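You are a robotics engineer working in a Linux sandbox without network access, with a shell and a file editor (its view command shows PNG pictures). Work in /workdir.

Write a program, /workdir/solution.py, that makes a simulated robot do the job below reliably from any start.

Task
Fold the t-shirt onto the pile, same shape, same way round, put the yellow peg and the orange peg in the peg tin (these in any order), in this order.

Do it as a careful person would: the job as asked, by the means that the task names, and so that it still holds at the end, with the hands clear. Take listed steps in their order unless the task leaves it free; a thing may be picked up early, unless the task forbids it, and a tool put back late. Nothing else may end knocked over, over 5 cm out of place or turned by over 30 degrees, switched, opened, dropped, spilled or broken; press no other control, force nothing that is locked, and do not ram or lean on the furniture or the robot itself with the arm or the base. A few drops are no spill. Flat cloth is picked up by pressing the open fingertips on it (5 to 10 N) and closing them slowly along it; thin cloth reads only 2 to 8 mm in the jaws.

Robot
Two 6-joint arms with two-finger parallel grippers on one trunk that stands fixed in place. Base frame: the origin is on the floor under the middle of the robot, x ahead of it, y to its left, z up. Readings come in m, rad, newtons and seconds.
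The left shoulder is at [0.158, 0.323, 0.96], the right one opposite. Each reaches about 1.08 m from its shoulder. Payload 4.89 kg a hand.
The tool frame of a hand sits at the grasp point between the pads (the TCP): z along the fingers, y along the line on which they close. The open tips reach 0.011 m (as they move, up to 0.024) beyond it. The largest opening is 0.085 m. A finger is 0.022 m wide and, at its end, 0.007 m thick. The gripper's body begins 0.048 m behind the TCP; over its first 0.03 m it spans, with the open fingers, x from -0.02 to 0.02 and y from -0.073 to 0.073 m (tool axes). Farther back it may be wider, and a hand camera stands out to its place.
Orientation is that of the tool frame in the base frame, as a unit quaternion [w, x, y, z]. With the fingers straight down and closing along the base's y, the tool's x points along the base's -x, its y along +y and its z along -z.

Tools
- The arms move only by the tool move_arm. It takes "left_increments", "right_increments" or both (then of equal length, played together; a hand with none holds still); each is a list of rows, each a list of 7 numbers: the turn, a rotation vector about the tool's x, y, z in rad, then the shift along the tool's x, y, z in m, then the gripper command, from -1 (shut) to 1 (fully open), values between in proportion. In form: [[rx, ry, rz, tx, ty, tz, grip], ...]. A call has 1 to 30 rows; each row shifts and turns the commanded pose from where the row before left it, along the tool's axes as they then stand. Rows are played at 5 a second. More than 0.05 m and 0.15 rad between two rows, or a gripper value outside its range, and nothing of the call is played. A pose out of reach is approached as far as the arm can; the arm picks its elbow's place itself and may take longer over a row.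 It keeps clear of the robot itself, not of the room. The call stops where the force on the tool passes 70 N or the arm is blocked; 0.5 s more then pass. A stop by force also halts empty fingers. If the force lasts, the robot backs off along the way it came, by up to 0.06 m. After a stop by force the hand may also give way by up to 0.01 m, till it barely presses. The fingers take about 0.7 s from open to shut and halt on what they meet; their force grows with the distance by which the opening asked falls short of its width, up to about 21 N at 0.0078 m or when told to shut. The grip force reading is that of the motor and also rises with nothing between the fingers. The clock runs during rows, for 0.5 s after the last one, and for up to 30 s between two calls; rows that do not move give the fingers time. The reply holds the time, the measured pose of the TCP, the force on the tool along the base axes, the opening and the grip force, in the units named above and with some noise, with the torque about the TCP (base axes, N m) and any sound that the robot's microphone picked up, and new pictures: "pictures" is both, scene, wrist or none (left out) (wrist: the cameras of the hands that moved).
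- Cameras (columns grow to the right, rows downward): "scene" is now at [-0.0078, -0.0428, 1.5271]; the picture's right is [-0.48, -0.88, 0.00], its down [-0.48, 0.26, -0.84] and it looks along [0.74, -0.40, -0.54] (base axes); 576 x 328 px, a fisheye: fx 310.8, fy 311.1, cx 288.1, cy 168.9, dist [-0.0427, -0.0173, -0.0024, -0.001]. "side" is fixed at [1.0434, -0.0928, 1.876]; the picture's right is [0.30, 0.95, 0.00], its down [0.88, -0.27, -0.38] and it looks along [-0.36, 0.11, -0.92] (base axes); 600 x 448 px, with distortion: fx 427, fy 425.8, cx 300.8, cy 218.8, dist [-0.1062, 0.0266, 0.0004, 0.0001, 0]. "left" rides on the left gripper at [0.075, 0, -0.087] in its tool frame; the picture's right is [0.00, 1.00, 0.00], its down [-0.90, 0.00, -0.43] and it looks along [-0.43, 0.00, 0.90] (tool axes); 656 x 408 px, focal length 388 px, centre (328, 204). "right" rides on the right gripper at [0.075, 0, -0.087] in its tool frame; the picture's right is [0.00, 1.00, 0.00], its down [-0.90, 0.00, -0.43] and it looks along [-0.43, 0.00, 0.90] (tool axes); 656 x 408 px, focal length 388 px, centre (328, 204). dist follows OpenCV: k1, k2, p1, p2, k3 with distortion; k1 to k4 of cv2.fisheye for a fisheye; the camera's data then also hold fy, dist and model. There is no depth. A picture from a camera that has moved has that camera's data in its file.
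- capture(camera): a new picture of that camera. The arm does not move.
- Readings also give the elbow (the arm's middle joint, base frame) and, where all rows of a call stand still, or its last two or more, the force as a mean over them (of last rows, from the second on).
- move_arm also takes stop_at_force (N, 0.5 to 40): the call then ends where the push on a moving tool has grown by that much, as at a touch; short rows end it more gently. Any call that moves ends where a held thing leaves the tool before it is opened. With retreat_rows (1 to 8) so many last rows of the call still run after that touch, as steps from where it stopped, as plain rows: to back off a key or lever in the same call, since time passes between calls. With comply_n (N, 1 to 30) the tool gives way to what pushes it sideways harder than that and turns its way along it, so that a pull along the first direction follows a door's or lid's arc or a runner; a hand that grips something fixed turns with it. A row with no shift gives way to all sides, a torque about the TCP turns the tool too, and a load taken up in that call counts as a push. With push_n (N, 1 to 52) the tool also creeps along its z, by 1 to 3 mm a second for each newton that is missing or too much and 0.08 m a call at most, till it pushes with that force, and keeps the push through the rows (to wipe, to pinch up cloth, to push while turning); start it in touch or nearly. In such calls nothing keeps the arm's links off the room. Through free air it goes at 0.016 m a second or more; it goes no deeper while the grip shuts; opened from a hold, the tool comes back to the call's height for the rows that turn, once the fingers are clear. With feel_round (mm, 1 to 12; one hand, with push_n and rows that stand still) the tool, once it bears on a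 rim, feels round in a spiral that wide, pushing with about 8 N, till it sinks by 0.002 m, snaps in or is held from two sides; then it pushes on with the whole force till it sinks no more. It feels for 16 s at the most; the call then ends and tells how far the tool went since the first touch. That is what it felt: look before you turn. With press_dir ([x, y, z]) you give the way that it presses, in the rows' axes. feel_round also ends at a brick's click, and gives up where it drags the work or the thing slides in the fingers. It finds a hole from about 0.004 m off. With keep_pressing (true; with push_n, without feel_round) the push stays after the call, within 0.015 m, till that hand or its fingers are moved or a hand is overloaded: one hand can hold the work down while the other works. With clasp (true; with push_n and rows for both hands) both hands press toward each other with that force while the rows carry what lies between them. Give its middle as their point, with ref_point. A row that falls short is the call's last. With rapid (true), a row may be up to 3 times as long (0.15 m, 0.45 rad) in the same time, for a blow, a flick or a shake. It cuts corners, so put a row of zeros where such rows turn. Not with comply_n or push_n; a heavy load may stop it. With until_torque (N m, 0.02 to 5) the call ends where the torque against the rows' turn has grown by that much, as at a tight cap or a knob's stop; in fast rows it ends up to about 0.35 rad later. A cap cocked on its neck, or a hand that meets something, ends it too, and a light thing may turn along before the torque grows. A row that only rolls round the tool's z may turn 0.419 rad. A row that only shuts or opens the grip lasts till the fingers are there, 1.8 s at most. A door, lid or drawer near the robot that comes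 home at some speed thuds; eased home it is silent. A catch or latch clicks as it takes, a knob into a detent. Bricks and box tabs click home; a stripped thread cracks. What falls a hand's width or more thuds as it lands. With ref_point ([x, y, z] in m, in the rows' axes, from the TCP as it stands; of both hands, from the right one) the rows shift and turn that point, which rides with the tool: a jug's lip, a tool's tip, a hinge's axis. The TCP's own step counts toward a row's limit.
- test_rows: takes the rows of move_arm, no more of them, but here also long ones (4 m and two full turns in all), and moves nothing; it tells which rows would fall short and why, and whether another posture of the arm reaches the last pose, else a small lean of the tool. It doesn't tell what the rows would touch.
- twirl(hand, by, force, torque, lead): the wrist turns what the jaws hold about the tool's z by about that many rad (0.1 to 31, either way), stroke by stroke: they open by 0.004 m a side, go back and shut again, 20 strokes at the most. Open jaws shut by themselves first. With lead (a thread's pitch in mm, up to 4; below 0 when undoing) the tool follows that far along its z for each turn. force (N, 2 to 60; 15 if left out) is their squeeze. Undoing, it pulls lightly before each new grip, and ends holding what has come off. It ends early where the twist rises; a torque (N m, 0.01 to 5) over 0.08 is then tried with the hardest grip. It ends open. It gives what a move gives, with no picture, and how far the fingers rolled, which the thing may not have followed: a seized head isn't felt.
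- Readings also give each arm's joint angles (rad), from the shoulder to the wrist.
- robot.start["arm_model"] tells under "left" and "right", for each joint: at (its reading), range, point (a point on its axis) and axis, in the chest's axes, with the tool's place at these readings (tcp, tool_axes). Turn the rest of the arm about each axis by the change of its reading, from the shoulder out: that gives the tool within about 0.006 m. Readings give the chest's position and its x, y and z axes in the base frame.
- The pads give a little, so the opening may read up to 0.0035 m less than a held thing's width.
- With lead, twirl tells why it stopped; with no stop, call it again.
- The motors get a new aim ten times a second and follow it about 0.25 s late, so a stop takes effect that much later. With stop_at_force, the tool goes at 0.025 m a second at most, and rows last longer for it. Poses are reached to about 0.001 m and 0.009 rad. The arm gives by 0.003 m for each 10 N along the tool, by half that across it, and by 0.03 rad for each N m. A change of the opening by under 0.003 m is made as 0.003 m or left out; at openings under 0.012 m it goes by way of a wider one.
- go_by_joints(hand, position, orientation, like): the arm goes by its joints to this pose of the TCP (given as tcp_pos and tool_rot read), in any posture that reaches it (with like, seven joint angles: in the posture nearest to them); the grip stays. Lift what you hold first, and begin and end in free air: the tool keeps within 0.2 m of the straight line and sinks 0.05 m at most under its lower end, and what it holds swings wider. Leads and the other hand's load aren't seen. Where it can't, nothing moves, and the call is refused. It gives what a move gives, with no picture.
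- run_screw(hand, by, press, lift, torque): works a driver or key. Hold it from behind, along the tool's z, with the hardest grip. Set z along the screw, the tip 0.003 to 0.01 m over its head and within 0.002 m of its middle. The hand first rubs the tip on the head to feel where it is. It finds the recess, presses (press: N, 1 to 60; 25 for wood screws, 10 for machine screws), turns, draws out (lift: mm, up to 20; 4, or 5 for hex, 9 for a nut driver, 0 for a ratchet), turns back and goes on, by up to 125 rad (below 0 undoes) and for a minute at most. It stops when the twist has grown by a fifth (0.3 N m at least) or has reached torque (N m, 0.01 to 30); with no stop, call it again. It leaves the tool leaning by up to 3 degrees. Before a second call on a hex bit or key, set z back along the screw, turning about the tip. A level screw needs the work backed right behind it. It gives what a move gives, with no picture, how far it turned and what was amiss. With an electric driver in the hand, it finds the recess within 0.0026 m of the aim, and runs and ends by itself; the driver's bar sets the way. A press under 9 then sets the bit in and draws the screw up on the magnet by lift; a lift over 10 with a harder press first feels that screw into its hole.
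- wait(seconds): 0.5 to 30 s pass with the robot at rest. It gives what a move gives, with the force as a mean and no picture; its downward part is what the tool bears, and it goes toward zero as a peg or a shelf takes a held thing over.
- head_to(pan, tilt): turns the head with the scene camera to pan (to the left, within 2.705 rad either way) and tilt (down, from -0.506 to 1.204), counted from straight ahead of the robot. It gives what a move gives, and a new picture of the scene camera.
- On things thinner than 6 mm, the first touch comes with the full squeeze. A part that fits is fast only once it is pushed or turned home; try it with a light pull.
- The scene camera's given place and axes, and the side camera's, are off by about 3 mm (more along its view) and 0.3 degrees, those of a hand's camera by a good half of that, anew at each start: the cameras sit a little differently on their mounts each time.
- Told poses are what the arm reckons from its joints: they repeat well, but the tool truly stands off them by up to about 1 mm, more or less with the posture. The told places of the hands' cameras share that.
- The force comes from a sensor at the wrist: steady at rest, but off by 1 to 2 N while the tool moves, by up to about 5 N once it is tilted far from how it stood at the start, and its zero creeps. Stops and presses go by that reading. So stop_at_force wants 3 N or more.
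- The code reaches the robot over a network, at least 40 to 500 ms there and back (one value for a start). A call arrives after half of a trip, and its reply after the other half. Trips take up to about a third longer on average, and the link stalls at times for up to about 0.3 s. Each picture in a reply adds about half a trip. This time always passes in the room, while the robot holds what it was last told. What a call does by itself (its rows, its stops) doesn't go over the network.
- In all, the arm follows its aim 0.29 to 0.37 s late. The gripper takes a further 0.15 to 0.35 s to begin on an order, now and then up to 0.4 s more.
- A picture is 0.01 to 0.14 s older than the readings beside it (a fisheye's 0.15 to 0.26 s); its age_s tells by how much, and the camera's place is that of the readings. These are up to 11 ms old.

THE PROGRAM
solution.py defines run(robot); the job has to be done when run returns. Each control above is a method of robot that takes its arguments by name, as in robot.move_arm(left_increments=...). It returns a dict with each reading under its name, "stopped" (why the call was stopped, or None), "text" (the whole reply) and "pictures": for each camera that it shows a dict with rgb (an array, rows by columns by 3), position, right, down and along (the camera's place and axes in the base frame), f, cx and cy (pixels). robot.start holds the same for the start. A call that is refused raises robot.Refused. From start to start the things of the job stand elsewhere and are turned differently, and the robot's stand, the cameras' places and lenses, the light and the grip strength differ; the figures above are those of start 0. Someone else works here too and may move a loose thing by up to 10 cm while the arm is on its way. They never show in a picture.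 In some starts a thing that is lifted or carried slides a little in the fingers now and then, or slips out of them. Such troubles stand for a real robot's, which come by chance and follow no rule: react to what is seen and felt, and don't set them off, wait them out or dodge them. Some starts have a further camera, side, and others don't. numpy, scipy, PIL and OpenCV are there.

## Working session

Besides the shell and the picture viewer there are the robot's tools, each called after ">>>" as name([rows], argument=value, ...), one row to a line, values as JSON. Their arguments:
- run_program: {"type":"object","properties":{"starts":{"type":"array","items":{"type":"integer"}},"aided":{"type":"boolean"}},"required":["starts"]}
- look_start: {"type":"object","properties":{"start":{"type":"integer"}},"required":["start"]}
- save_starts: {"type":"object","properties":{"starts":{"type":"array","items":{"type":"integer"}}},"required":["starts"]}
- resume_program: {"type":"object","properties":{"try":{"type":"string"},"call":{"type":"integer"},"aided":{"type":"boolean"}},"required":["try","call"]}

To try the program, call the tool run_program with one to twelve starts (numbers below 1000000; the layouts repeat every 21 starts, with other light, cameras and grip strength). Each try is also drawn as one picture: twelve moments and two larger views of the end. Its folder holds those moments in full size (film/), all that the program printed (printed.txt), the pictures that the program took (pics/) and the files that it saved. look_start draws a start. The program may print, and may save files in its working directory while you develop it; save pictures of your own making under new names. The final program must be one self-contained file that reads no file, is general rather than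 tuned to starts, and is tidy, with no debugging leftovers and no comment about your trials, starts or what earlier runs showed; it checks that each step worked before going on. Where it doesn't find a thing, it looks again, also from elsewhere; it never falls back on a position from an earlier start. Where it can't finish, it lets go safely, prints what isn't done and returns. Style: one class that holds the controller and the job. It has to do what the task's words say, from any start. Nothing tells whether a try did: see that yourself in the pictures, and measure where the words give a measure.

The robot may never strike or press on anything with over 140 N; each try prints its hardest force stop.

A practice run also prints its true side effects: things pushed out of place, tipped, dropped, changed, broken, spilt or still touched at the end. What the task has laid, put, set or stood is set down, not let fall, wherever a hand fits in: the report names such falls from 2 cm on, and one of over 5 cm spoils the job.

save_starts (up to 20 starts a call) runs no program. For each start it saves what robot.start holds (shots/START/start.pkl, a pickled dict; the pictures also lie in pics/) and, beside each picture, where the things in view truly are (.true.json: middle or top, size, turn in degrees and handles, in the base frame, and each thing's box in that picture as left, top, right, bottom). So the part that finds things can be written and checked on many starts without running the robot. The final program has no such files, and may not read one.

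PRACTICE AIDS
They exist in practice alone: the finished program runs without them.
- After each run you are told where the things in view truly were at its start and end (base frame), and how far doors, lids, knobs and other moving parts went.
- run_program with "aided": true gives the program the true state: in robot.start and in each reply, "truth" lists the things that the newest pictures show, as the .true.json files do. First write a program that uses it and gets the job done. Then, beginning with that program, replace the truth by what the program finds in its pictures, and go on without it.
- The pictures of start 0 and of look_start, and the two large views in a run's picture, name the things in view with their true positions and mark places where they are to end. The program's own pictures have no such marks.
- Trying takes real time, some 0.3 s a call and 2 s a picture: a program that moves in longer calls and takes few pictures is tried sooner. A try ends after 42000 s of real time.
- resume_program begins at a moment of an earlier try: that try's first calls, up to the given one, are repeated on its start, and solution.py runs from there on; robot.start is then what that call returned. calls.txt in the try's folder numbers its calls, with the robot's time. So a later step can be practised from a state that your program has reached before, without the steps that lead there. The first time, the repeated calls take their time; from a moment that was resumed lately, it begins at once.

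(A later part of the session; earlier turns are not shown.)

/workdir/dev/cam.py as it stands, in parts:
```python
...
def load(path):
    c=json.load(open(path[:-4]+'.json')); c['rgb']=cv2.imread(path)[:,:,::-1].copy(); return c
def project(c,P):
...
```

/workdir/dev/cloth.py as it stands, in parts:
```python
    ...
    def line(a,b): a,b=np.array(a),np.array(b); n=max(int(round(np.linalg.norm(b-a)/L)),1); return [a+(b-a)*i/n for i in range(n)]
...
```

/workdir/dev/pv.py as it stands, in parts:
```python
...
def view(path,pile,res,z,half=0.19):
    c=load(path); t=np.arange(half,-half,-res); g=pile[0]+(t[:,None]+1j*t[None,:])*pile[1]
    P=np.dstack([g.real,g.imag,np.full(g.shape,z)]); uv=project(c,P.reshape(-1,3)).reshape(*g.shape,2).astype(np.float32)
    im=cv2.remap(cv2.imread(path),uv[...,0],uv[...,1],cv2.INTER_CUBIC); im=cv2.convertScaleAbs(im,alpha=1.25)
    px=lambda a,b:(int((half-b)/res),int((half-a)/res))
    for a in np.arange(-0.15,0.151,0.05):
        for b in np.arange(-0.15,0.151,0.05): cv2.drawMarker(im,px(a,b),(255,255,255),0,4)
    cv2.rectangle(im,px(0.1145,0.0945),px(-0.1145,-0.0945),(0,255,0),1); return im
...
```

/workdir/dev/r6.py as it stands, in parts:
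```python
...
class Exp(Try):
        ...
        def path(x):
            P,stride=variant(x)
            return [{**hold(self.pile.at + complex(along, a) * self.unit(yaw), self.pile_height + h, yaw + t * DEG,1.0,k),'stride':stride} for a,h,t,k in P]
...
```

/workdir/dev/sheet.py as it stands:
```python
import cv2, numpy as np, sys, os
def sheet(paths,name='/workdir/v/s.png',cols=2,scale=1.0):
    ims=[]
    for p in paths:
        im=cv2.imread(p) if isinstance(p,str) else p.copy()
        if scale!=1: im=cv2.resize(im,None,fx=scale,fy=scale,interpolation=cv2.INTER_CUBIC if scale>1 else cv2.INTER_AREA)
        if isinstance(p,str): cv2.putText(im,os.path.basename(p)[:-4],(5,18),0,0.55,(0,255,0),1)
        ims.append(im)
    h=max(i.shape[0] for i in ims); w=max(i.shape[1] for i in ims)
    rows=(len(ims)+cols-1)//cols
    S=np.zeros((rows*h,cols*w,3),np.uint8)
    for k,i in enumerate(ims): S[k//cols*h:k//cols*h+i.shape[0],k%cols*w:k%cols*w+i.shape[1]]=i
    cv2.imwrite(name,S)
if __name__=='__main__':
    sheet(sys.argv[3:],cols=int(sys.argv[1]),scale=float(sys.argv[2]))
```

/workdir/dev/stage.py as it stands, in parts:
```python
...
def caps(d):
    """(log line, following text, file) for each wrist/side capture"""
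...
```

```bash
cd /workdir; cat > dev/reg.py <<'P'
import json,glob,sys,numpy as np
np.set_printoptions(precision=1,suppress=True,linewidth=200)
R=[]
for i,d in enumerate(sorted(glob.glob(f'/workdir/runs/{sys.argv[1]}_*'))):
    for l in open(d+'/printed.txt'):
        if not l.startswith('JSON'): continue
        j=json.loads(l[5:]); t=j['t']; o=complex(*j['o'][:2]); w=np.exp(1j*j['o'][2]); p=complex(*j['pile'][:2]); u=np.exp(1j*j['pile'][2])
        f=lambda c:((complex(c[0],c[1])-o)/w-p)/u*1000
        C=np.array([f(c) for c in t['corners']]); q=[C[np.argmax((C/k).real)] for k in (1+1j,-1+1j,-1-1j,1-1j)]
        own=[f(c) for c in t['own_corners']]
        R.append(dict(run=i,n=d.split('start')[1],k=j['k'],x=j['x'],fc=q[0],fw=q[1],nw=q[2],nc=q[3],neck=f(t['neck']),hem=own[0],hz=t['own_corners'][0][2]*1000-740,sl=own[2],cz=[c[2] for c in t['corners']]))
Y={'far collar y':lambda r:r['fc'].imag,'far waist y':lambda r:r['fw'].imag,'taper':lambda r:(r['fc']-r['fw']).imag,'far collar x':lambda r:r['fc'].real,'far waist x':lambda r:r['fw'].real,
   'neck y':lambda r:r['neck'].imag,'hem x':lambda r:r['hem'].real,'hem y':lambda r:r['hem'].imag,'sleeve y':lambda r:r['sl'].imag}
if __name__=='__main__':
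    n=max(r['run'] for r in R)+1; names=sys.argv[2].split(',')
    A=np.array([[*r['x'],r['k']>0,r['k']/13,*np.eye(n)[r['run']]] for r in R],float)
    print(len(R),' '*10,*[f'{s:>6}' for s in names+['relay','trend']],'| mean  sd_run resid')
    for k,f in Y.items():
        y=np.array([f(r) for r in R]); c=np.linalg.lstsq(A,y,rcond=None)[0]
        print(f'{k:13}',*[f'{v:6.1f}' for v in c[:len(names)+2]],'|',f'{c[-n:].mean():.0f} {c[-n:].std():.1f} {(y-A@c).std():.1f}')
    for r in R:
        if r['k']==0: print(r['n'],*[f"{r[k]:.0f}" for k in ('fc','fw','nw','nc','neck','hem','sl')])
P
python dev/reg.py 017 h123,x23,tilt,twist,h4,slow,x1,wh45,tw45
```

```text
168              h123    x23   tilt  twist     h4   slow     x1   wh45   tw45  relay  trend | mean  sd_run resid
far collar y     5.4    2.4    1.9   10.5   -0.9    1.7    4.0   -0.3   -1.0    5.1    2.3 | 92 7.4 8.4
far waist y      3.8    1.5    3.5    7.6    1.6   -0.1    5.3   -0.3    2.0    4.0   -2.4 | 75 4.6 6.8
taper            1.6    0.9   -1.6    2.9   -2.5    1.8   -1.3    0.0   -2.9    1.1    4.8 | 18 9.5 10.5
far collar x    -1.8   -0.5    4.9   -2.9    1.4   -1.3   -0.5    0.3    1.6    2.9    6.4 | 103 5.8 6.4
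far waist x     -1.2   -0.0    6.4   -1.6    1.5   -1.2    0.4    0.0    2.2    6.7    7.4 | -97 5.1 7.0
neck y           1.9   -0.4   -2.8   -0.2   -2.1    0.6    0.6    0.1   -1.0   -0.0    0.0 | -14 6.0 5.1
hem x           -2.4   -0.6    6.6   -2.5    1.3   -1.1   -1.2   -0.5    0.4    4.0    8.7 | 107 8.2 6.4
hem y           10.2    3.6   18.9   16.1   -0.0    1.7    8.5    0.3    0.9    9.9    3.2 | 28 15.6 10.4
sleeve y         0.8    1.6    1.8    2.0    0.7   -0.5    1.1    0.1    0.1    3.1    2.2 | 29 3.5 4.6
1 99+98j -98+70j -111-83j 77-93j 112-11j 115+30j 9+33j
13 91+83j -100+70j -109-85j 81-89j 105-5j 98+15j 5+36j
14 111+100j -91+84j -113-83j 79-93j 104-17j 117+44j -8+36j
18 104+93j -92+86j -109-84j 75-94j 100-8j 111+35j 2+33j
2 106+92j -96+79j -112-86j 81-94j 104-15j 104+30j 18+31j
30 95+88j -106+79j -111-82j 84-91j 97-26j 90+38j -27+11j
4 100+91j -106+57j -116-85j 80-96j 93-7j 111+19j 19+28j
5 105+100j -87+84j -109-87j 78-93j 108-14j 111+32j 4+34j
51 103+89j -104+66j -110-83j 79-85j 86-18j 109+42j -37+21j
7 110+89j -94+82j -111-84j 89-83j 103-12j 110+22j -5+34j
8 111+90j -87+77j -110-85j 78-94j 108-9j 112+6j 2+30j
9 97+95j -106+63j -112-82j 84-88j 104-21j 101+25j -20+25j
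```

```bash
cd /workdir; ls runs/017_start1/pics | tail -50 | tr '\n' ' '; python - <<'P'
import sys,glob; sys.path.insert(0,'/workdir/dev')
from sheet import sheet; import cv2
fs=sorted(glob.glob('/workdir/runs/017_start1/pics/*.png'))[-10:]
print(fs)
sheet([cv2.resize(cv2.imread(f),(574,357)) for f in fs[-7:]],cols=3)
P
for d in runs/017_start*; do grep -E ">> (LAY 13|packet)" $d/printed.txt | sed 's/.*own/own/' | cut -c1-200; done
```

```text
112_left.json 112_left.png 112_right.json 112_right.png 112_scene.json 112_scene.png 114_left.json 114_left.png 114_right.json 114_right.png 114_scene.json 114_scene.png 116_left.json 116_left.png 116_right.json 116_right.png 116_scene.json 116_scene.png 118_left.json 118_left.png 118_right.json 118_right.png 118_scene.json 118_scene.png 120_left.json 120_left.png 120_right.json 120_right.png 120_scene.json 120_scene.png 122_left.json 122_left.png 122_right.json 122_right.png 122_scene.json 122_scene.png 124_left.json 124_left.png 124_right.json 124_right.png 124_scene.json 124_scene.png 126_left.json 126_left.png 126_right.json 126_right.png 126_scene.json 126_scene.png 129_right.json 129_right.png ['/workdir/runs/017_start1/pics/122_left.png', '/workdir/runs/017_start1/pics/122_right.png', '/workdir/runs/017_start1/pics/122_scene.png', '/workdir/runs/017_start1/pics/124_left.png', '/workdir/runs/017_start1/pics/124_right.png', '/workdir/runs/017_start1/pics/124_scene.png', '/workdir/runs/017_start1/pics/126_left.png', '/workdir/runs/017_start1/pics/126_right.png', '/workdir/runs/017_start1/pics/126_scene.png', '/workdir/runs/017_start1/pics/129_right.png']
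own (127+26j z39) (91-62j z44) (13+35j z60) (82-19j z42) neck (114-11j z62) out (-75+82j z58) (-109-83j z61) (77-92j z63) (115+98j z56) top 0.084 0.0028 0.0046
own (126+27j z36) (91-62j z43) (14+36j z59) (82-19j z42) neck (117-15j z40) out (-76+86j z52) (-111-75j z69) (84-97j z57) (119+99j z52) top 0.077 | red true 0.103-0.339j -180 white true 0.107-0.344j 1
own (112+35j z36) (72-48j z43) (15+39j z60) (68-18j z43) neck (115-14j z56) out (-84+73j z48) (-113-80j z61) (76-94j z63) (111+91j z61) top 0.082 0.0038 0.0038
own (110+35j z34) (73-46j z43) (15+39j z60) (68-18j z43) neck (116-18j z43) out (112+94j z50) (-80+81j z51) (-111-86j z65) (88-90j z64) top 0.076 | red true 0.093-0.109j -167 white true 0.110-0.116j 1
own (124+77j z16) (95-44j z47) (-3+41j z52) (91-1j z43) neck (104-16j z44) out (-66+92j z44) (-112-83j z68) (84-86j z68) (119+112j z37) top 0.085 0.0024 0.004
own (123+72j z13) (97-43j z44) (-3+41j z52) (91-1j z43) neck (108-13j z43) out (-65+95j z40) (-113-73j z66) (85-89j z61) (120+110j z26) top 0.078 | red true 0.098-0.331j 178 white true 0.105-0.338j 17
own (124+25j z37) (86-64j z43) (13+41j z57) (85+3j z43) neck (107-13j z47) out (-84+85j z54) (-109-83j z60) (73-92j z66) (112+98j z49) top 0.077 0.0027 0.0044
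own (124+26j z36) (89-64j z43) (13+41j z56) (86+3j z43) neck (111-10j z45) out (-84+87j z52) (-113-72j z64) (81-92j z58) (104+107j z51) top 0.078 | red true 0.110-0.347j 174 white true 0.101-0.347j 17
own (119+42j z31) (85-55j z43) (23+30j z61) (69-19j z43) neck (116-14j z43) out (-78+78j z46) (-112-85j z70) (81-94j z67) (110+98j z48) top 0.081 0.0036 0.0045
own (119+42j z30) (86-55j z43) (24+31j z61) (69-19j z43) neck (118-12j z38) out (-77+80j z46) (-111-88j z68) (86-102j z54) (110+98j z42) top 0.077 | red true 0.099-0.324j -176 white true 0.106-0.335j 
own (106+53j z43) (81-37j z52) (-8+41j z50) (58-19j z43) neck (102-25j z45) out (103+90j z58) (-94+80j z62) (-107-81j z51) (83-94j z61) top 0.088 0.0032 0.0044
own (106+53j z43) (83-37j z52) (-8+41j z50) (58-19j z43) neck (106-23j z43) out (103+93j z53) (-94+85j z57) (-105-79j z60) (83-98j z55) top 0.085 | red true 0.125-0.028j -135 white true 0.120-0.028j 2
own (110+37j z46) (80-63j z43) (25+33j z54) (79-0j z42) neck (95-11j z44) out (-85+82j z43) (-115-85j z65) (78-94j z66) (118+104j z65) top 0.089 0.0023 0.0039
own (111+38j z45) (81-62j z43) (25+33j z54) (79-0j z42) neck (95-9j z43) out (-85+85j z39) (-115-82j z65) (83-98j z58) (118+107j z55) top 0.083 | red true 0.101-0.209j -176 white true 0.108-0.214j 176
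own (127+48j z40) (83-62j z43) (9+38j z56) (109+4j z43) neck (113-17j z63) out (-78+83j z52) (-110-86j z58) (85-86j z71) (114+104j z64) top 0.083 0.0021 0.0045
own (126+47j z37) (85-61j z43) (10+38j z55) (110+5j z43) neck (117-22j z51) out (-77+87j z49) (-112-71j z66) (86-93j z58) (116+108j z50) top 0.078 | red true 0.110-0.183j 173 white true 0.106-0.185j 1
own (126+60j z30) (85-58j z51) (-17+40j z64) (113+15j z38) neck (96-25j z70) out (112+110j z43) (-82+66j z49) (-108-85j z56) (79-85j z52) top 0.083 0.002 0.0044
own (125+58j z28) (91-56j z45) (-16+40j z64) (115+16j z39) neck (102-27j z59) out (108+115j z40) (-82+70j z47) (-112-78j z57) (81-89j z42) top 0.080 | red true 0.115+0.038j -131 white true 0.110+0.034
own (122+22j z37) (93-68j z43) (-2+40j z56) (81-18j z42) neck (108-14j z58) out (-80+82j z57) (-109-84j z66) (89-82j z59) (120+87j z69) top 0.087 0.0021 0.0039
own (121+22j z36) (93-67j z43) (-1+40j z56) (81-17j z42) neck (112-14j z43) out (-80+87j z53) (-112-76j z65) (89-91j z54) (121+96j z56) top 0.080 | red true 0.112-0.270j 174 white true 0.107-0.271j 17
own (136+21j z49) (89-72j z43) (7+34j z57) (82-14j z43) neck (112-5j z51) out (119+94j z64) (-83+71j z58) (-109-84j z66) (78-94j z60) top 0.088 0.0024 0.004
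own (137+21j z45) (90-72j z43) (8+34j z57) (82-14j z43) neck (116-3j z47) out (114+105j z66) (-82+77j z56) (-112-73j z65) (84-91j z60) top 0.079 | red true 0.106-0.275j -179 white true 0.107-0.280j -1
own (116+31j z42) (81-74j z52) (-8+35j z56) (91-18j z43) neck (107-29j z61) out (115+91j z66) (-89+76j z52) (-112-83j z55) (84-88j z57) top 0.084 0.0031 0.004
own (116+31j z42) (78-76j z47) (-7+36j z53) (91-18j z42) neck (110-33j z52) out (115+94j z57) (-88+83j z51) (-105-86j z54) (86-91j z54) top 0.079 | red true 0.126-0.032j 222 white true 0.118-0.032j 21
```

View /workdir/v/s.png

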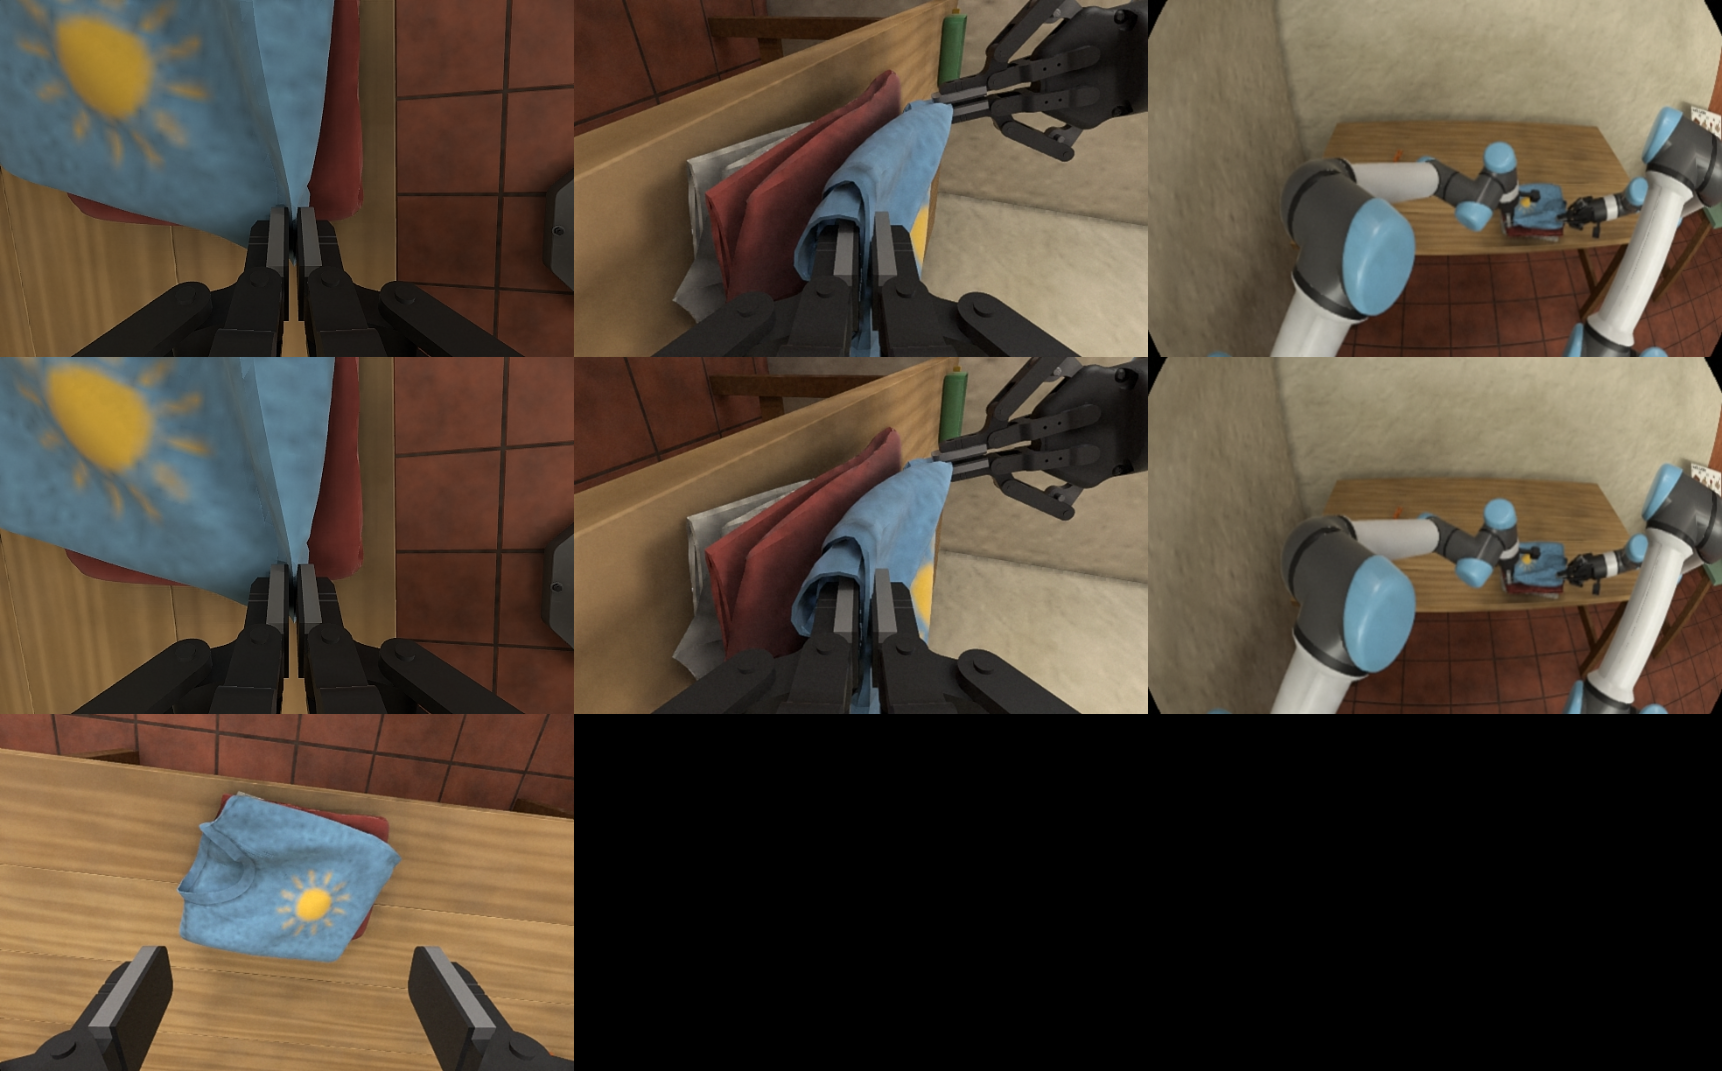

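```bash
cd /workdir; for d in runs/017_start*; do grep -v "stops so far" $d/printed.txt | awk '/>> fold line/,/>> LAY 0/' | grep -E "fold line|clamp_open_end.* 9  r|>> LAY 0" | tail -3 | sed 's/.*>> //; s/move_arm clamp_open_end<clamp_open_end<fold_onto_pile//' | cut -c1-230; done; python dev/stage.py 017 'middle_line' 0 3 0.9 1 2 4 5 7 8
```

```text
fold line 0.178+0.011j 179.4 true 0.076+0.007j -0 corners -0.009-0.160j -0.018+0.138j 0.024+0.162j 0.022-0.166j neck -0.028+0.021j top 0.762 z [-0.005, -0.009, 0.001, 0.005, -0.028]
[75 180.2|2300]  9  r: 0.002+0.091j z0.013 F[0.6 2.6 0.5] o0.0046
LAY 0 [0, 0, 0, 0, 0, 0, 0, 0, 0] own (115+30j z51) (90-64j z43) (9+33j z57) (56-8j z42) neck (112-11j z58) out (-98+70j z56) (-111-83j z62) (77-93j z64) (99+98j z61) top 0.085 0.0032 0.0046
[86 211.3|2441]  9  r: -0.001+0.310j z0.012 F[-1.3  0.1  1. ] o0.0035
[91 223.8|2920]  9  r: 0.002+0.312j z0.012 F[-1.7  0.2  0.2] o0.0038
LAY 0 [0, 0, 0, 0, 0, 0, 0, 0, 0] own (98+15j z46) (73-47j z43) (5+36j z52) (46-36j z47) neck (105-5j z47) out (91+83j z67) (-100+70j z55) (-109-85j z67) (81-89j z70) top 0.083 0.0038 0.0038
fold line 0.176+0.016j 181.1 true 0.078+0.016j 0 corners -0.012-0.148j -0.011+0.163j 0.076+0.187j 0.035-0.173j neck -0.027+0.028j top 0.766 z [-0.003, -0.019, 0.006, 0.007, -0.026]
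[79 167.3|2281]  9  r: 0.002+0.090j z0.012 F[-3.4  0.2 -1. ] o0.004
LAY 0 [0, 0, 0, 0, 0, 0, 0, 0, 0] own (117+44j z44) (92-42j z51) (-8+36j z56) (64-4j z42) neck (104-17j z45) out (-91+84j z56) (-113-83j z68) (79-93j z62) (111+100j z59) top 0.085 0.0024 0.004
fold line 0.175+0.012j 181.2 true 0.079+0.006j -0 corners -0.010-0.160j -0.015+0.139j 0.090+0.186j 0.025-0.164j neck -0.026+0.019j top 0.772 z [-0.001, -0.009, 0.001, 0.009, -0.025]
[75 165.3|2131]  9  r: 0.002+0.087j z0.012 F[-0.8 -0.2 -0.2] o0.0044
LAY 0 [0, 0, 0, 0, 0, 0, 0, 0, 0] own (111+35j z43) (84-68j z43) (2+33j z57) (59-14j z42) neck (100-8j z45) out (-92+86j z59) (-109-84j z60) (75-94j z63) (104+93j z60) top 0.090 0.0027 0.0044
fold line 0.174+0.022j 180.6 true 0.074+0.017j -0 corners -0.011-0.146j -0.011+0.172j 0.078+0.194j 0.021-0.144j neck -0.027+0.023j top 0.777 z [-0.006, -0.018, 0.001, 0.004, -0.035]
[82 163.3|2143]  9  r: 0.002+0.098j z0.012 F[ 3.6 -3.1 -3.6] o0.0045
LAY 0 [0, 0, 0, 0, 0, 0, 0, 0, 0] own (104+30j z43) (85-53j z43) (18+31j z53) (55-9j z42) neck (104-15j z58) out (-96+79j z54) (-112-86j z71) (81-94j z65) (106+92j z54) top 0.091 0.0039 0.0045
fold line 0.173+0.345j 180.7 true 0.075+0.358j 45 corners -0.003+0.208j -0.014+0.497j 0.060+0.518j 0.023+0.191j neck -0.027+0.374j top 0.77 z [-0.003, -0.005, 0.001, 0.006, -0.034]
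[84 186.5|2318]  9  r: 0.002+0.421j z0.012 F[ 0.7  1.4 -0.7] o0.0044
LAY 0 [0, 0, 0, 0, 0, 0, 0, 0, 0] own (90+38j z43) (78-36j z52) (-27+11j z49) (30-19j z43) neck (97-26j z47) out (95+88j z51) (-106+79j z66) (-111-82j z52) (84-91j z60) top 0.086 0.0036 0.0044
[91 221.4|2628]  9  r: 0.005+0.223j z0.013 F[-2.1  4.2  2. ] o0.0037
[99 239.9|3043]  9  r: 0.006+0.223j z0.012 F[-2.   4.   2.2] o0.0039
LAY 0 [0, 0, 0, 0, 0, 0, 0, 0, 0] own (111+19j z52) (77-63j z44) (19+28j z52) (52+10j z42) neck (93-7j z45) out (-106+57j z58) (-116-85j z64) (80-96j z64) (100+91j z61) top 0.091 0.0023 0.0037
[81 196.9|2378]  9  r: 0.002+0.242j z0.012 F[ 1.6 -0.8 -0.1] o0.0036
[86 209.6|2840]  9  r: 0.005+0.241j z0.012 F[ 1.3 -0.6 -0.6] o0.0045
LAY 0 [0, 0, 0, 0, 0, 0, 0, 0, 0] own (111+32j z43) (83-64j z44) (4+34j z51) (85-7j z43) neck (108-14j z74) out (-87+84j z60) (-109-87j z59) (78-93j z64) (105+100j z52) top 0.089 0.0021 0.0045
fold line 0.171+0.418j 180.9 true 0.078+0.419j 43 corners -0.013+0.243j -0.013+0.553j 0.087+0.580j 0.033+0.268j neck -0.023+0.436j top 0.771 z [-0.009, -0.027, 0.001, 0.01, -0.02]
[84 183.3|2118]  9  r: 0.001+0.493j z0.013 F[-3.9  0.4  3.9] o0.0044
LAY 0 [0, 0, 0, 0, 0, 0, 0, 0, 0] own (109+42j z49) (85-57j z51) (-37+21j z56) (74-3j z49) neck (86-18j z60) out (103+89j z61) (-104+66j z58) (-110-83j z57) (79-85j z51) top 0.093 0.0024 0.0044
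fold line 0.175+0.090j 180.0 true 0.078+0.085j -0 corners -0.011-0.081j -0.013+0.230j 0.091+0.248j 0.027-0.097j neck -0.024+0.106j top 0.773 z [-0.004, -0.02, 0.001, 0.009, -0.025]
[75 162.6|2307]  9  r: 0.002+0.167j z0.013 F[-5.2 -1.9  3.9] o0.0045
LAY 0 [0, 0, 0, 0, 0, 0, 0, 0, 0] own (110+22j z45) (91-66j z43) (-5+34j z59) (63-5j z42) neck (103-12j z59) out (-94+82j z52) (-111-84j z66) (89-83j z58) (110+89j z62) top 0.085 0.0021 0.0039
fold line 0.175+0.080j 180.0 true 0.076+0.076j 0 corners -0.010-0.090j -0.015+0.211j 0.096+0.221j 0.025-0.083j neck -0.030+0.090j top 0.768 z [0.003, -0.013, 0.001, 0.011, -0.028]
[75 173.3|2163]  9  r: 0.002+0.159j z0.012 F[-4.6  0.5  2.2] o0.0044
LAY 0 [0, 0, 0, 0, 0, 0, 0, 0, 0] own (112+6j z46) (89-71j z43) (2+30j z54) (71-8j z42) neck (108-9j z51) out (111+90j z54) (-87+77j z55) (-110-85j z66) (78-94j z59) top 0.090 0.0024 0.0044
fold line 0.174+0.357j 180.0 true 0.076+0.357j 45 corners -0.014+0.195j -0.008+0.478j 0.089+0.517j 0.030+0.198j neck -0.024+0.379j top 0.782 z [0.011, -0.018, 0.001, 0.012, -0.03]
[84 202.5|2774]  9  r: 0.002+0.435j z0.012 F[-0.8  2.2 -3.1] o0.004
LAY 0 [0, 0, 0, 0, 0, 0, 0, 0, 0] own (101+25j z43) (79-74j z52) (-20+25j z56) (63-6j z42) neck (104-21j z64) out (97+95j z60) (-106+63j z69) (-112-82j z44) (84-88j z57) top 0.086 0.0037 0.004
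```

View /workdir/v/s.png

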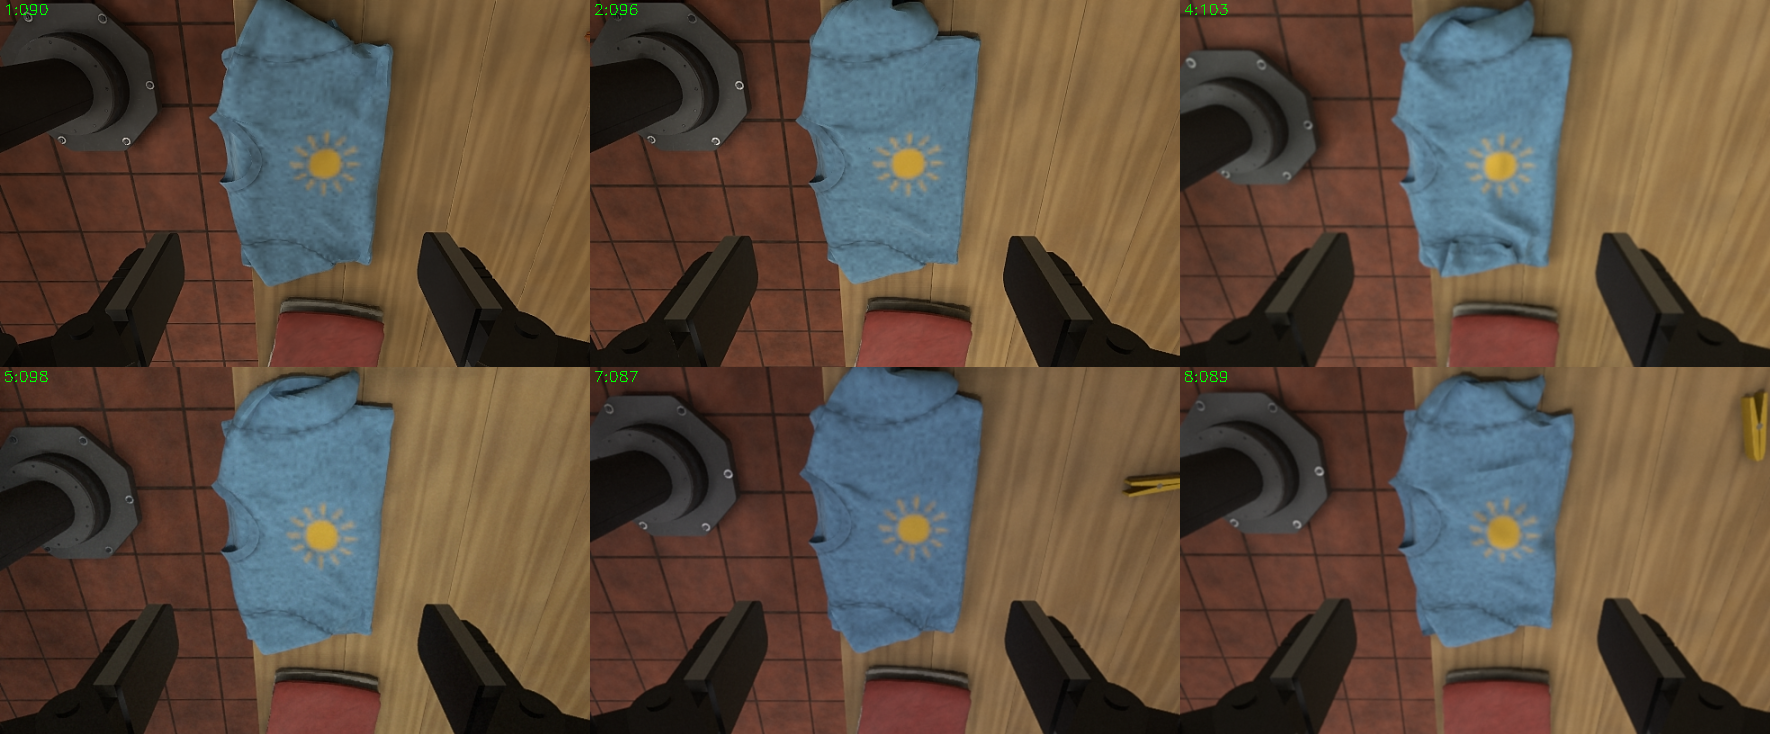

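```bash
cd /workdir; cat > dev/sk.py <<'P'
import re,glob,sys,numpy as np
C=r'(\S+j)'
for d in sorted(glob.glob('/workdir/runs/'+sys.argv[1])):
    X=open(d+'/printed.txt').read()
    w=re.findall(r'>> waist \(array\(\[ *(\S+?) *([+-]\S+j), *(\S+?) *([+-]\S+j) *\].*corners (\S+) (\S+) (\S+) (\S+) neck (\S+)',X)
    f=re.findall(r'>> fold line (\S+) (\S+) true .*corners (\S+) (\S+) (\S+) (\S+) neck (\S+) .* z \[(.*)\]',X)
    if not w or not f: continue
    w=w[-1]; f=f[0]; l,r=complex(w[0]+w[1]),complex(w[2]+w[3]); h0,h1,s0,s1,nk=map(complex,w[4:])
    if h0.imag>h1.imag: h0,h1=h1,h0
    at=complex(f[0]); ly=np.radians(float(f[1])); H0,H1,S0,S1,N=map(complex,f[2:7]); loc=lambda p:(p-at)/np.exp(1j*(ly-np.pi))
    z=[float(v) for v in re.sub(r'np.float64|[()]','',f[7]).split(',')]
    dn=(l-r)/abs(l-r)/1j
    print(f"{d[-11:]} est {np.degrees(np.angle(dn)):5.1f} true hem {np.degrees(np.angle((h1-h0)/1j)):5.1f} len {abs(h1-h0):.3f} L-hem {((h1-l)/dn)*1000:.0f} R-hem {((h0-r)/dn)*1000:.0f} neck lat {((nk-(l+r)/2)/dn).imag*1000:4.0f} | halved lies {np.degrees(ly)-180:4.1f} neck {loc(N).imag*1000:4.0f} hem mid {loc((H0+H1)/2).imag*1000:4.0f} hem z {z[0]*1000:.0f} {z[1]*1000:.0f}")
P
python dev/sk.py '01[57]_*'; python - <<'P'
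import sys,re,glob; sys.path.insert(0,'/workdir/dev')
from cam import *; from sheet import sheet; from stage import caps; from pv import view
ims=[]
for n in (1,2,4,5,7,8,13,14):
    d=f'/workdir/runs/017_start{n}'; T=open(d+'/printed.txt').read(); c=[x for x in caps(d) if 'see_spread_shirt' in x[0]]
    org,inw=re.findall(r'>> table \((\S+)\) (\S+)',T)[-1]; org=complex(org); inw=np.exp(1j*np.radians(float(inw)))
    w=re.findall(r'>> waist \(array\(\[ *(\S+?) *([+-]\S+j), *(\S+?) *([+-]\S+j) *\]',T)[-1]; l,r=complex(w[0]+w[1]),complex(w[2]+w[3])
    ims.append(view(c[-1][2],(org+complex(0.13,(l+r).imag/2)*inw,inw),0.001,0.744,0.2))
sheet(ims,cols=4)
P
```

```text
015_start41 est   1.6 true hem  -2.9 len 0.238 L-hem 210+0j R-hem 191+10j neck lat   13 | halved lies  0.7 neck    8 hem mid  -13 hem z -3 -2
015_start42 est   4.4 true hem   2.2 len 0.282 L-hem 210+7j R-hem 199-16j neck lat   10 | halved lies  1.6 neck   13 hem mid  -15 hem z -1 -16
015_start43 est   0.5 true hem   0.9 len 0.257 L-hem 205+3j R-hem 207+0j neck lat    7 | halved lies  0.0 neck    0 hem mid  -11 hem z -18 -8
015_start46 est   2.8 true hem   0.0 len 0.238 L-hem 206-8j R-hem 194+2j neck lat   11 | halved lies -0.8 neck   16 hem mid  -21 hem z -5 -5
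015_start47 est   0.7 true hem   0.4 len 0.263 L-hem 206+15j R-hem 205+1j neck lat    5 | halved lies  4.8 neck    6 hem mid   -0 hem z -15 -24
015_start48 est   2.0 true hem   1.0 len 0.288 L-hem 207+12j R-hem 202-13j neck lat    5 | halved lies  1.2 neck    7 hem mid  -18 hem z -5 -10
015_start49 est   2.6 true hem  -1.2 len 0.237 L-hem 206-7j R-hem 190+17j neck lat   10 | halved lies  0.0 neck   10 hem mid  -10 hem z -6 -19
015_start55 est   1.3 true hem   0.4 len 0.261 L-hem 204+1j R-hem 200-1j neck lat   12 | halved lies  0.0 neck    9 hem mid  -13 hem z 0 -15
015_start56 est   1.4 true hem   0.2 len 0.266 L-hem 208+8j R-hem 203-5j neck lat    6 | halved lies  1.1 neck   10 hem mid   -8 hem z -2 3
015_start57 est   2.0 true hem  -2.6 len 0.244 L-hem 207-4j R-hem 187+10j neck lat   17 | halved lies  0.0 neck   15 hem mid  -22 hem z 1 -14
015_start59 est   3.6 true hem   0.5 len 0.251 L-hem 208+10j R-hem 194+12j neck lat  -10 | halved lies  1.7 neck   13 hem mid    6 hem z -19 -14
/017_start1 est   1.8 true hem  -1.2 len 0.242 L-hem 211-7j R-hem 198+5j neck lat    9 | halved lies -0.6 neck    8 hem mid  -24 hem z -5 -9
017_start13 est  -7.7 true hem  -8.0 len 0.273 L-hem 207+3j R-hem 205-9j neck lat   33 | halved lies  1.4 neck    8 hem mid   -7 hem z 0 -8
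017_start14 est   1.6 true hem  -0.9 len 0.254 L-hem 211+3j R-hem 200+1j neck lat    9 | halved lies  1.1 neck   16 hem mid   -5 hem z -3 -19
017_start18 est   2.9 true hem   0.7 len 0.235 L-hem 203-9j R-hem 194+12j neck lat    3 | halved lies  1.2 neck   11 hem mid  -19 hem z -1 -9
/017_start2 est   0.0 true hem  -0.4 len 0.280 L-hem 206+23j R-hem 204-1j neck lat    5 | halved lies  0.6 neck    3 hem mid   -7 hem z -6 -18
017_start30 est  20.5 true hem  10.1 len 0.250 L-hem 208-26j R-hem 163-32j neck lat  -30 | halved lies  0.7 neck   31 hem mid   10 hem z -3 -5
017_start51 est  20.3 true hem  17.6 len 0.228 L-hem 218-15j R-hem 208+3j neck lat  -29 | halved lies  0.9 neck   21 hem mid  -17 hem z -9 -27
/017_start7 est   3.3 true hem  -5.0 len 0.243 L-hem 216-4j R-hem 181+18j neck lat   17 | halved lies  0.0 neck   16 hem mid  -15 hem z -4 -20
/017_start8 est   5.4 true hem  -7.8 len 0.192 L-hem 206-21j R-hem 162+27j neck lat    4 | halved lies  0.0 neck   10 hem mid  -20 hem z 3 -13
/017_start9 est  20.5 true hem  15.8 len 0.228 L-hem 206-7j R-hem 187+0j neck lat  -21 | halved lies  0.0 neck   22 hem mid  -20 hem z 11 -18Traceback (most recent call last):
  File "<stdin>", line 7, in <module>
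IndexError: list index out of range
```

View /workdir/v/s.png

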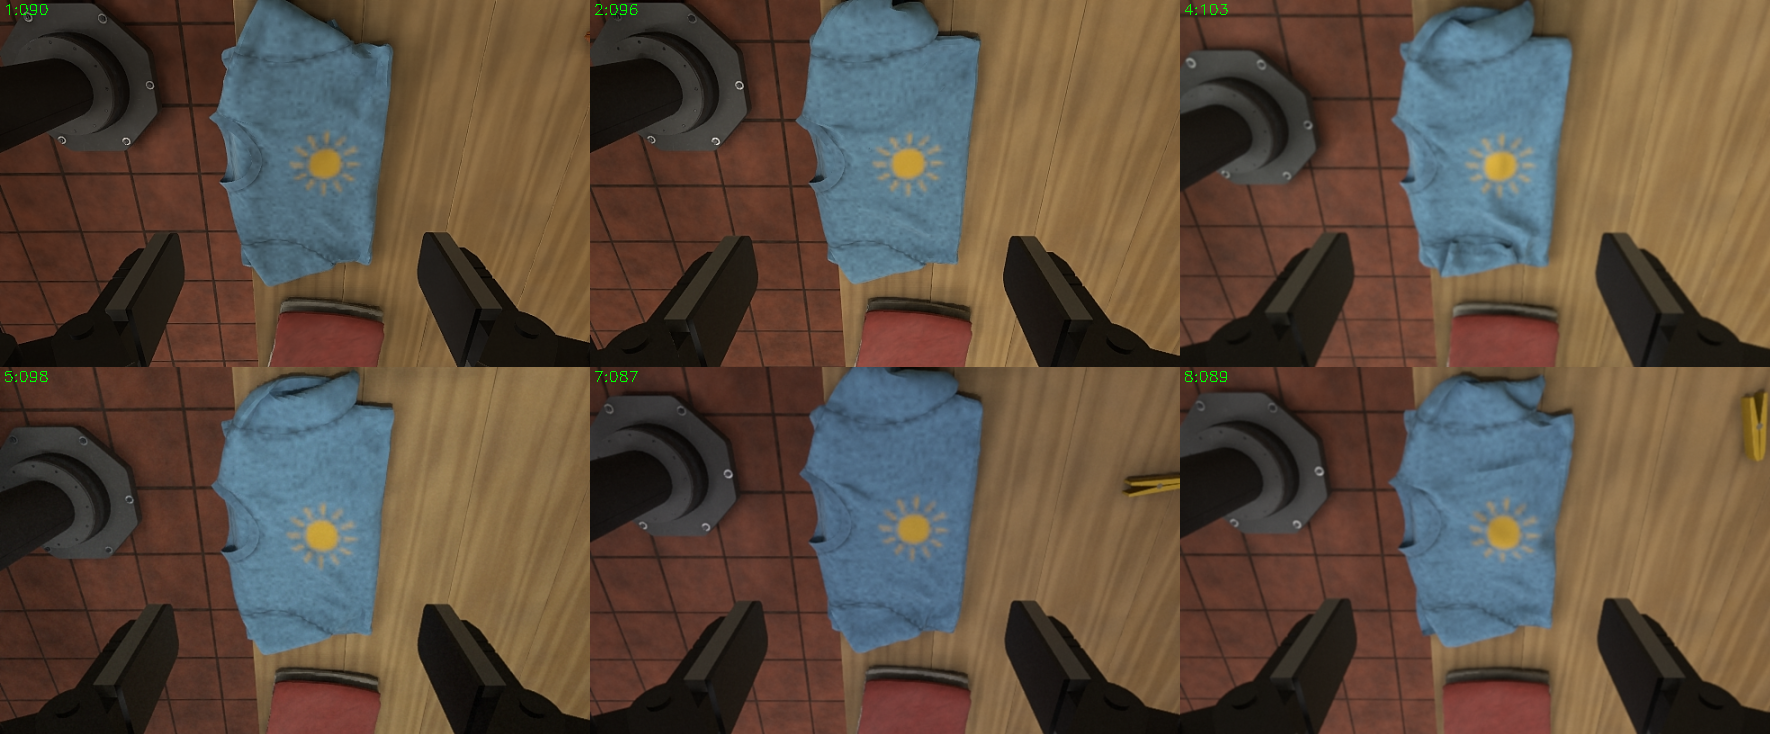

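```bash
cd /workdir; grep -h ">> waist" runs/017_start{4,5}/printed.txt | cut -c1-200; cat dev/pv.py; cat > dev/hv.py <<'P'
import sys,re,glob; sys.path.insert(0,'/workdir/dev')
from cam import *; from sheet import sheet; from stage import caps
ims=[]
for n in sys.argv[2:]:
    d=f'/workdir/runs/{sys.argv[1]}_start{n}'; T=open(d+'/printed.txt').read(); c=[x for x in caps(d) if 'see_spread_shirt' in x[0]]
    org,inw=re.findall(r'>> table \((\S+)\) (\S+)',T)[-1]; org=complex(org); inw=np.exp(1j*np.radians(float(inw)))
    l,r=[complex(x.replace(' ','')) for x in re.findall(r'>> waist \(array\(\[(.*?)\]',T)[-1].split(',')]
    mid=complex(0.13,(l+r).imag/2); t=np.arange(0.21,-0.21,-0.001); g=org+(mid+t[:,None]+1j*t[None,:])*inw
    cam=load(c[-1][2]); uv=project(cam,np.stack([g.real,g.imag,np.full(g.shape,0.744)],-1)).astype(np.float32)
    im=cv2.remap(np.ascontiguousarray(cam['rgb'][:,:,::-1]),uv[...,0],uv[...,1],cv2.INTER_LINEAR)
    px=lambda p:(int(210-(p-mid).imag*1000),int(210-(p-mid).real*1000)); dn=(l-r)/abs(l-r)/1j
    cv2.line(im,px(l),px(r),(0,255,0),1); cv2.line(im,px(l+0.209*dn),px(r+0.209*dn),(0,255,0),1); cv2.line(im,px((l+r)/2+0.22*dn),px((l+r)/2-0.12*dn),(0,255,0),1)
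    m=re.findall(r'>> waist .*corners (\S+) (\S+) \S+ \S+ neck (\S+)',T)
    for p in (m[-1] if m else []): cv2.circle(im,px(complex(p)),3,(0,0,255),-1)
    cv2.putText(im,n,(3,14),0,0.5,(0,255,0),1); ims.append(im)
sheet(ims,cols=4)
P
python dev/hv.py 017 1 2 4 5 7 8 13 14 18 9 30 51
```

```text
[57 132.2|1511] >> waist (array([0.078+0.23j , 0.091-0.023j]), np.float64(0.25360322817712605)) true 0.082+0.105j 0 corners 0.291-0.009j 0.287+0.244j -0.004+0.313j -0.048-0.047j neck 0.004+0.100j top 
[56 129.2|1690] >> waist (array([0.079+0.25j , 0.101-0.005j]), np.float64(0.2559661012226598)) true 0.084+0.122j 1 corners 0.290+0.017j 0.285+0.268j 0.001+0.327j -0.006-0.066j neck 0.002+0.120j top 0.
"""pv.py batch pattern indices cols res z [starts]: ortho views in the pile's frame (collar up) of matching captures"""
import sys,re,glob; sys.path.insert(0,'/workdir/dev')
from cam import *; from sheet import sheet; from stage import caps
import json
def frames(d):
    """for each capture line: pile place in base frame as last seen"""
    L=open(d+'/printed.txt').read().split('\n'); out={}; pile=None
    for l in L:
        m=re.search(r'>> table \((\S+)\) (\S+)',l)
        if m: org,inw=complex(m[1]),np.exp(1j*np.radians(float(m[2])))
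        m=re.search(r'>> (?:see )?pile (\S+j) (\S+)',l)
        if m: pile=(org+complex(m[1])*inw,np.exp(1j*np.radians(float(m[2])))*inw)
        if ' capture ' in l or 'move_arm' in l: out[l]=pile
    return out
def view(path,pile,res,z,half=0.19):
    c=load(path); t=np.arange(half,-half,-res); g=pile[0]+(t[:,None]+1j*t[None,:])*pile[1]
    P=np.dstack([g.real,g.imag,np.full(g.shape,z)]); uv=project(c,P.reshape(-1,3)).reshape(*g.shape,2).astype(np.float32)
    im=cv2.remap(cv2.imread(path),uv[...,0],uv[...,1],cv2.INTER_CUBIC); im=cv2.convertScaleAbs(im,alpha=1.25)
    px=lambda a,b:(int((half-b)/res),int((half-a)/res))
    for a in np.arange(-0.15,0.151,0.05):
        for b in np.arange(-0.15,0.151,0.05): cv2.drawMarker(im,px(a,b),(255,255,255),0,4)
    cv2.rectangle(im,px(0.1145,0.0945),px(-0.1145,-0.0945),(0,255,0),1); return im
if __name__=='__main__':
    b,pat,ks,cols,res,z=sys.argv[1:7]; ims=[]
    ds=[f'/workdir/runs/{b}_start{n}' for n in sys.argv[7:]] or sorted(glob.glob(f'/workdir/runs/{b}_*'))
    for d in ds:
        F=frames(d); c=[x for x in caps(d) if re.search(pat,x[0])]
        for k in map(int,ks.split(',')):
            if -len(c)<=k<len(c):
                im=view(c[k][2],F[c[k][0].split(' CAM')[0]],float(res),0.74+float(z)); cv2.putText(im,d.split('start')[-1]+':'+c[k][2].split('/')[-1][:3],(3,14),0,0.5,(0,255,0),1); ims.append(im)
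    sheet(ims,cols=int(cols))
```

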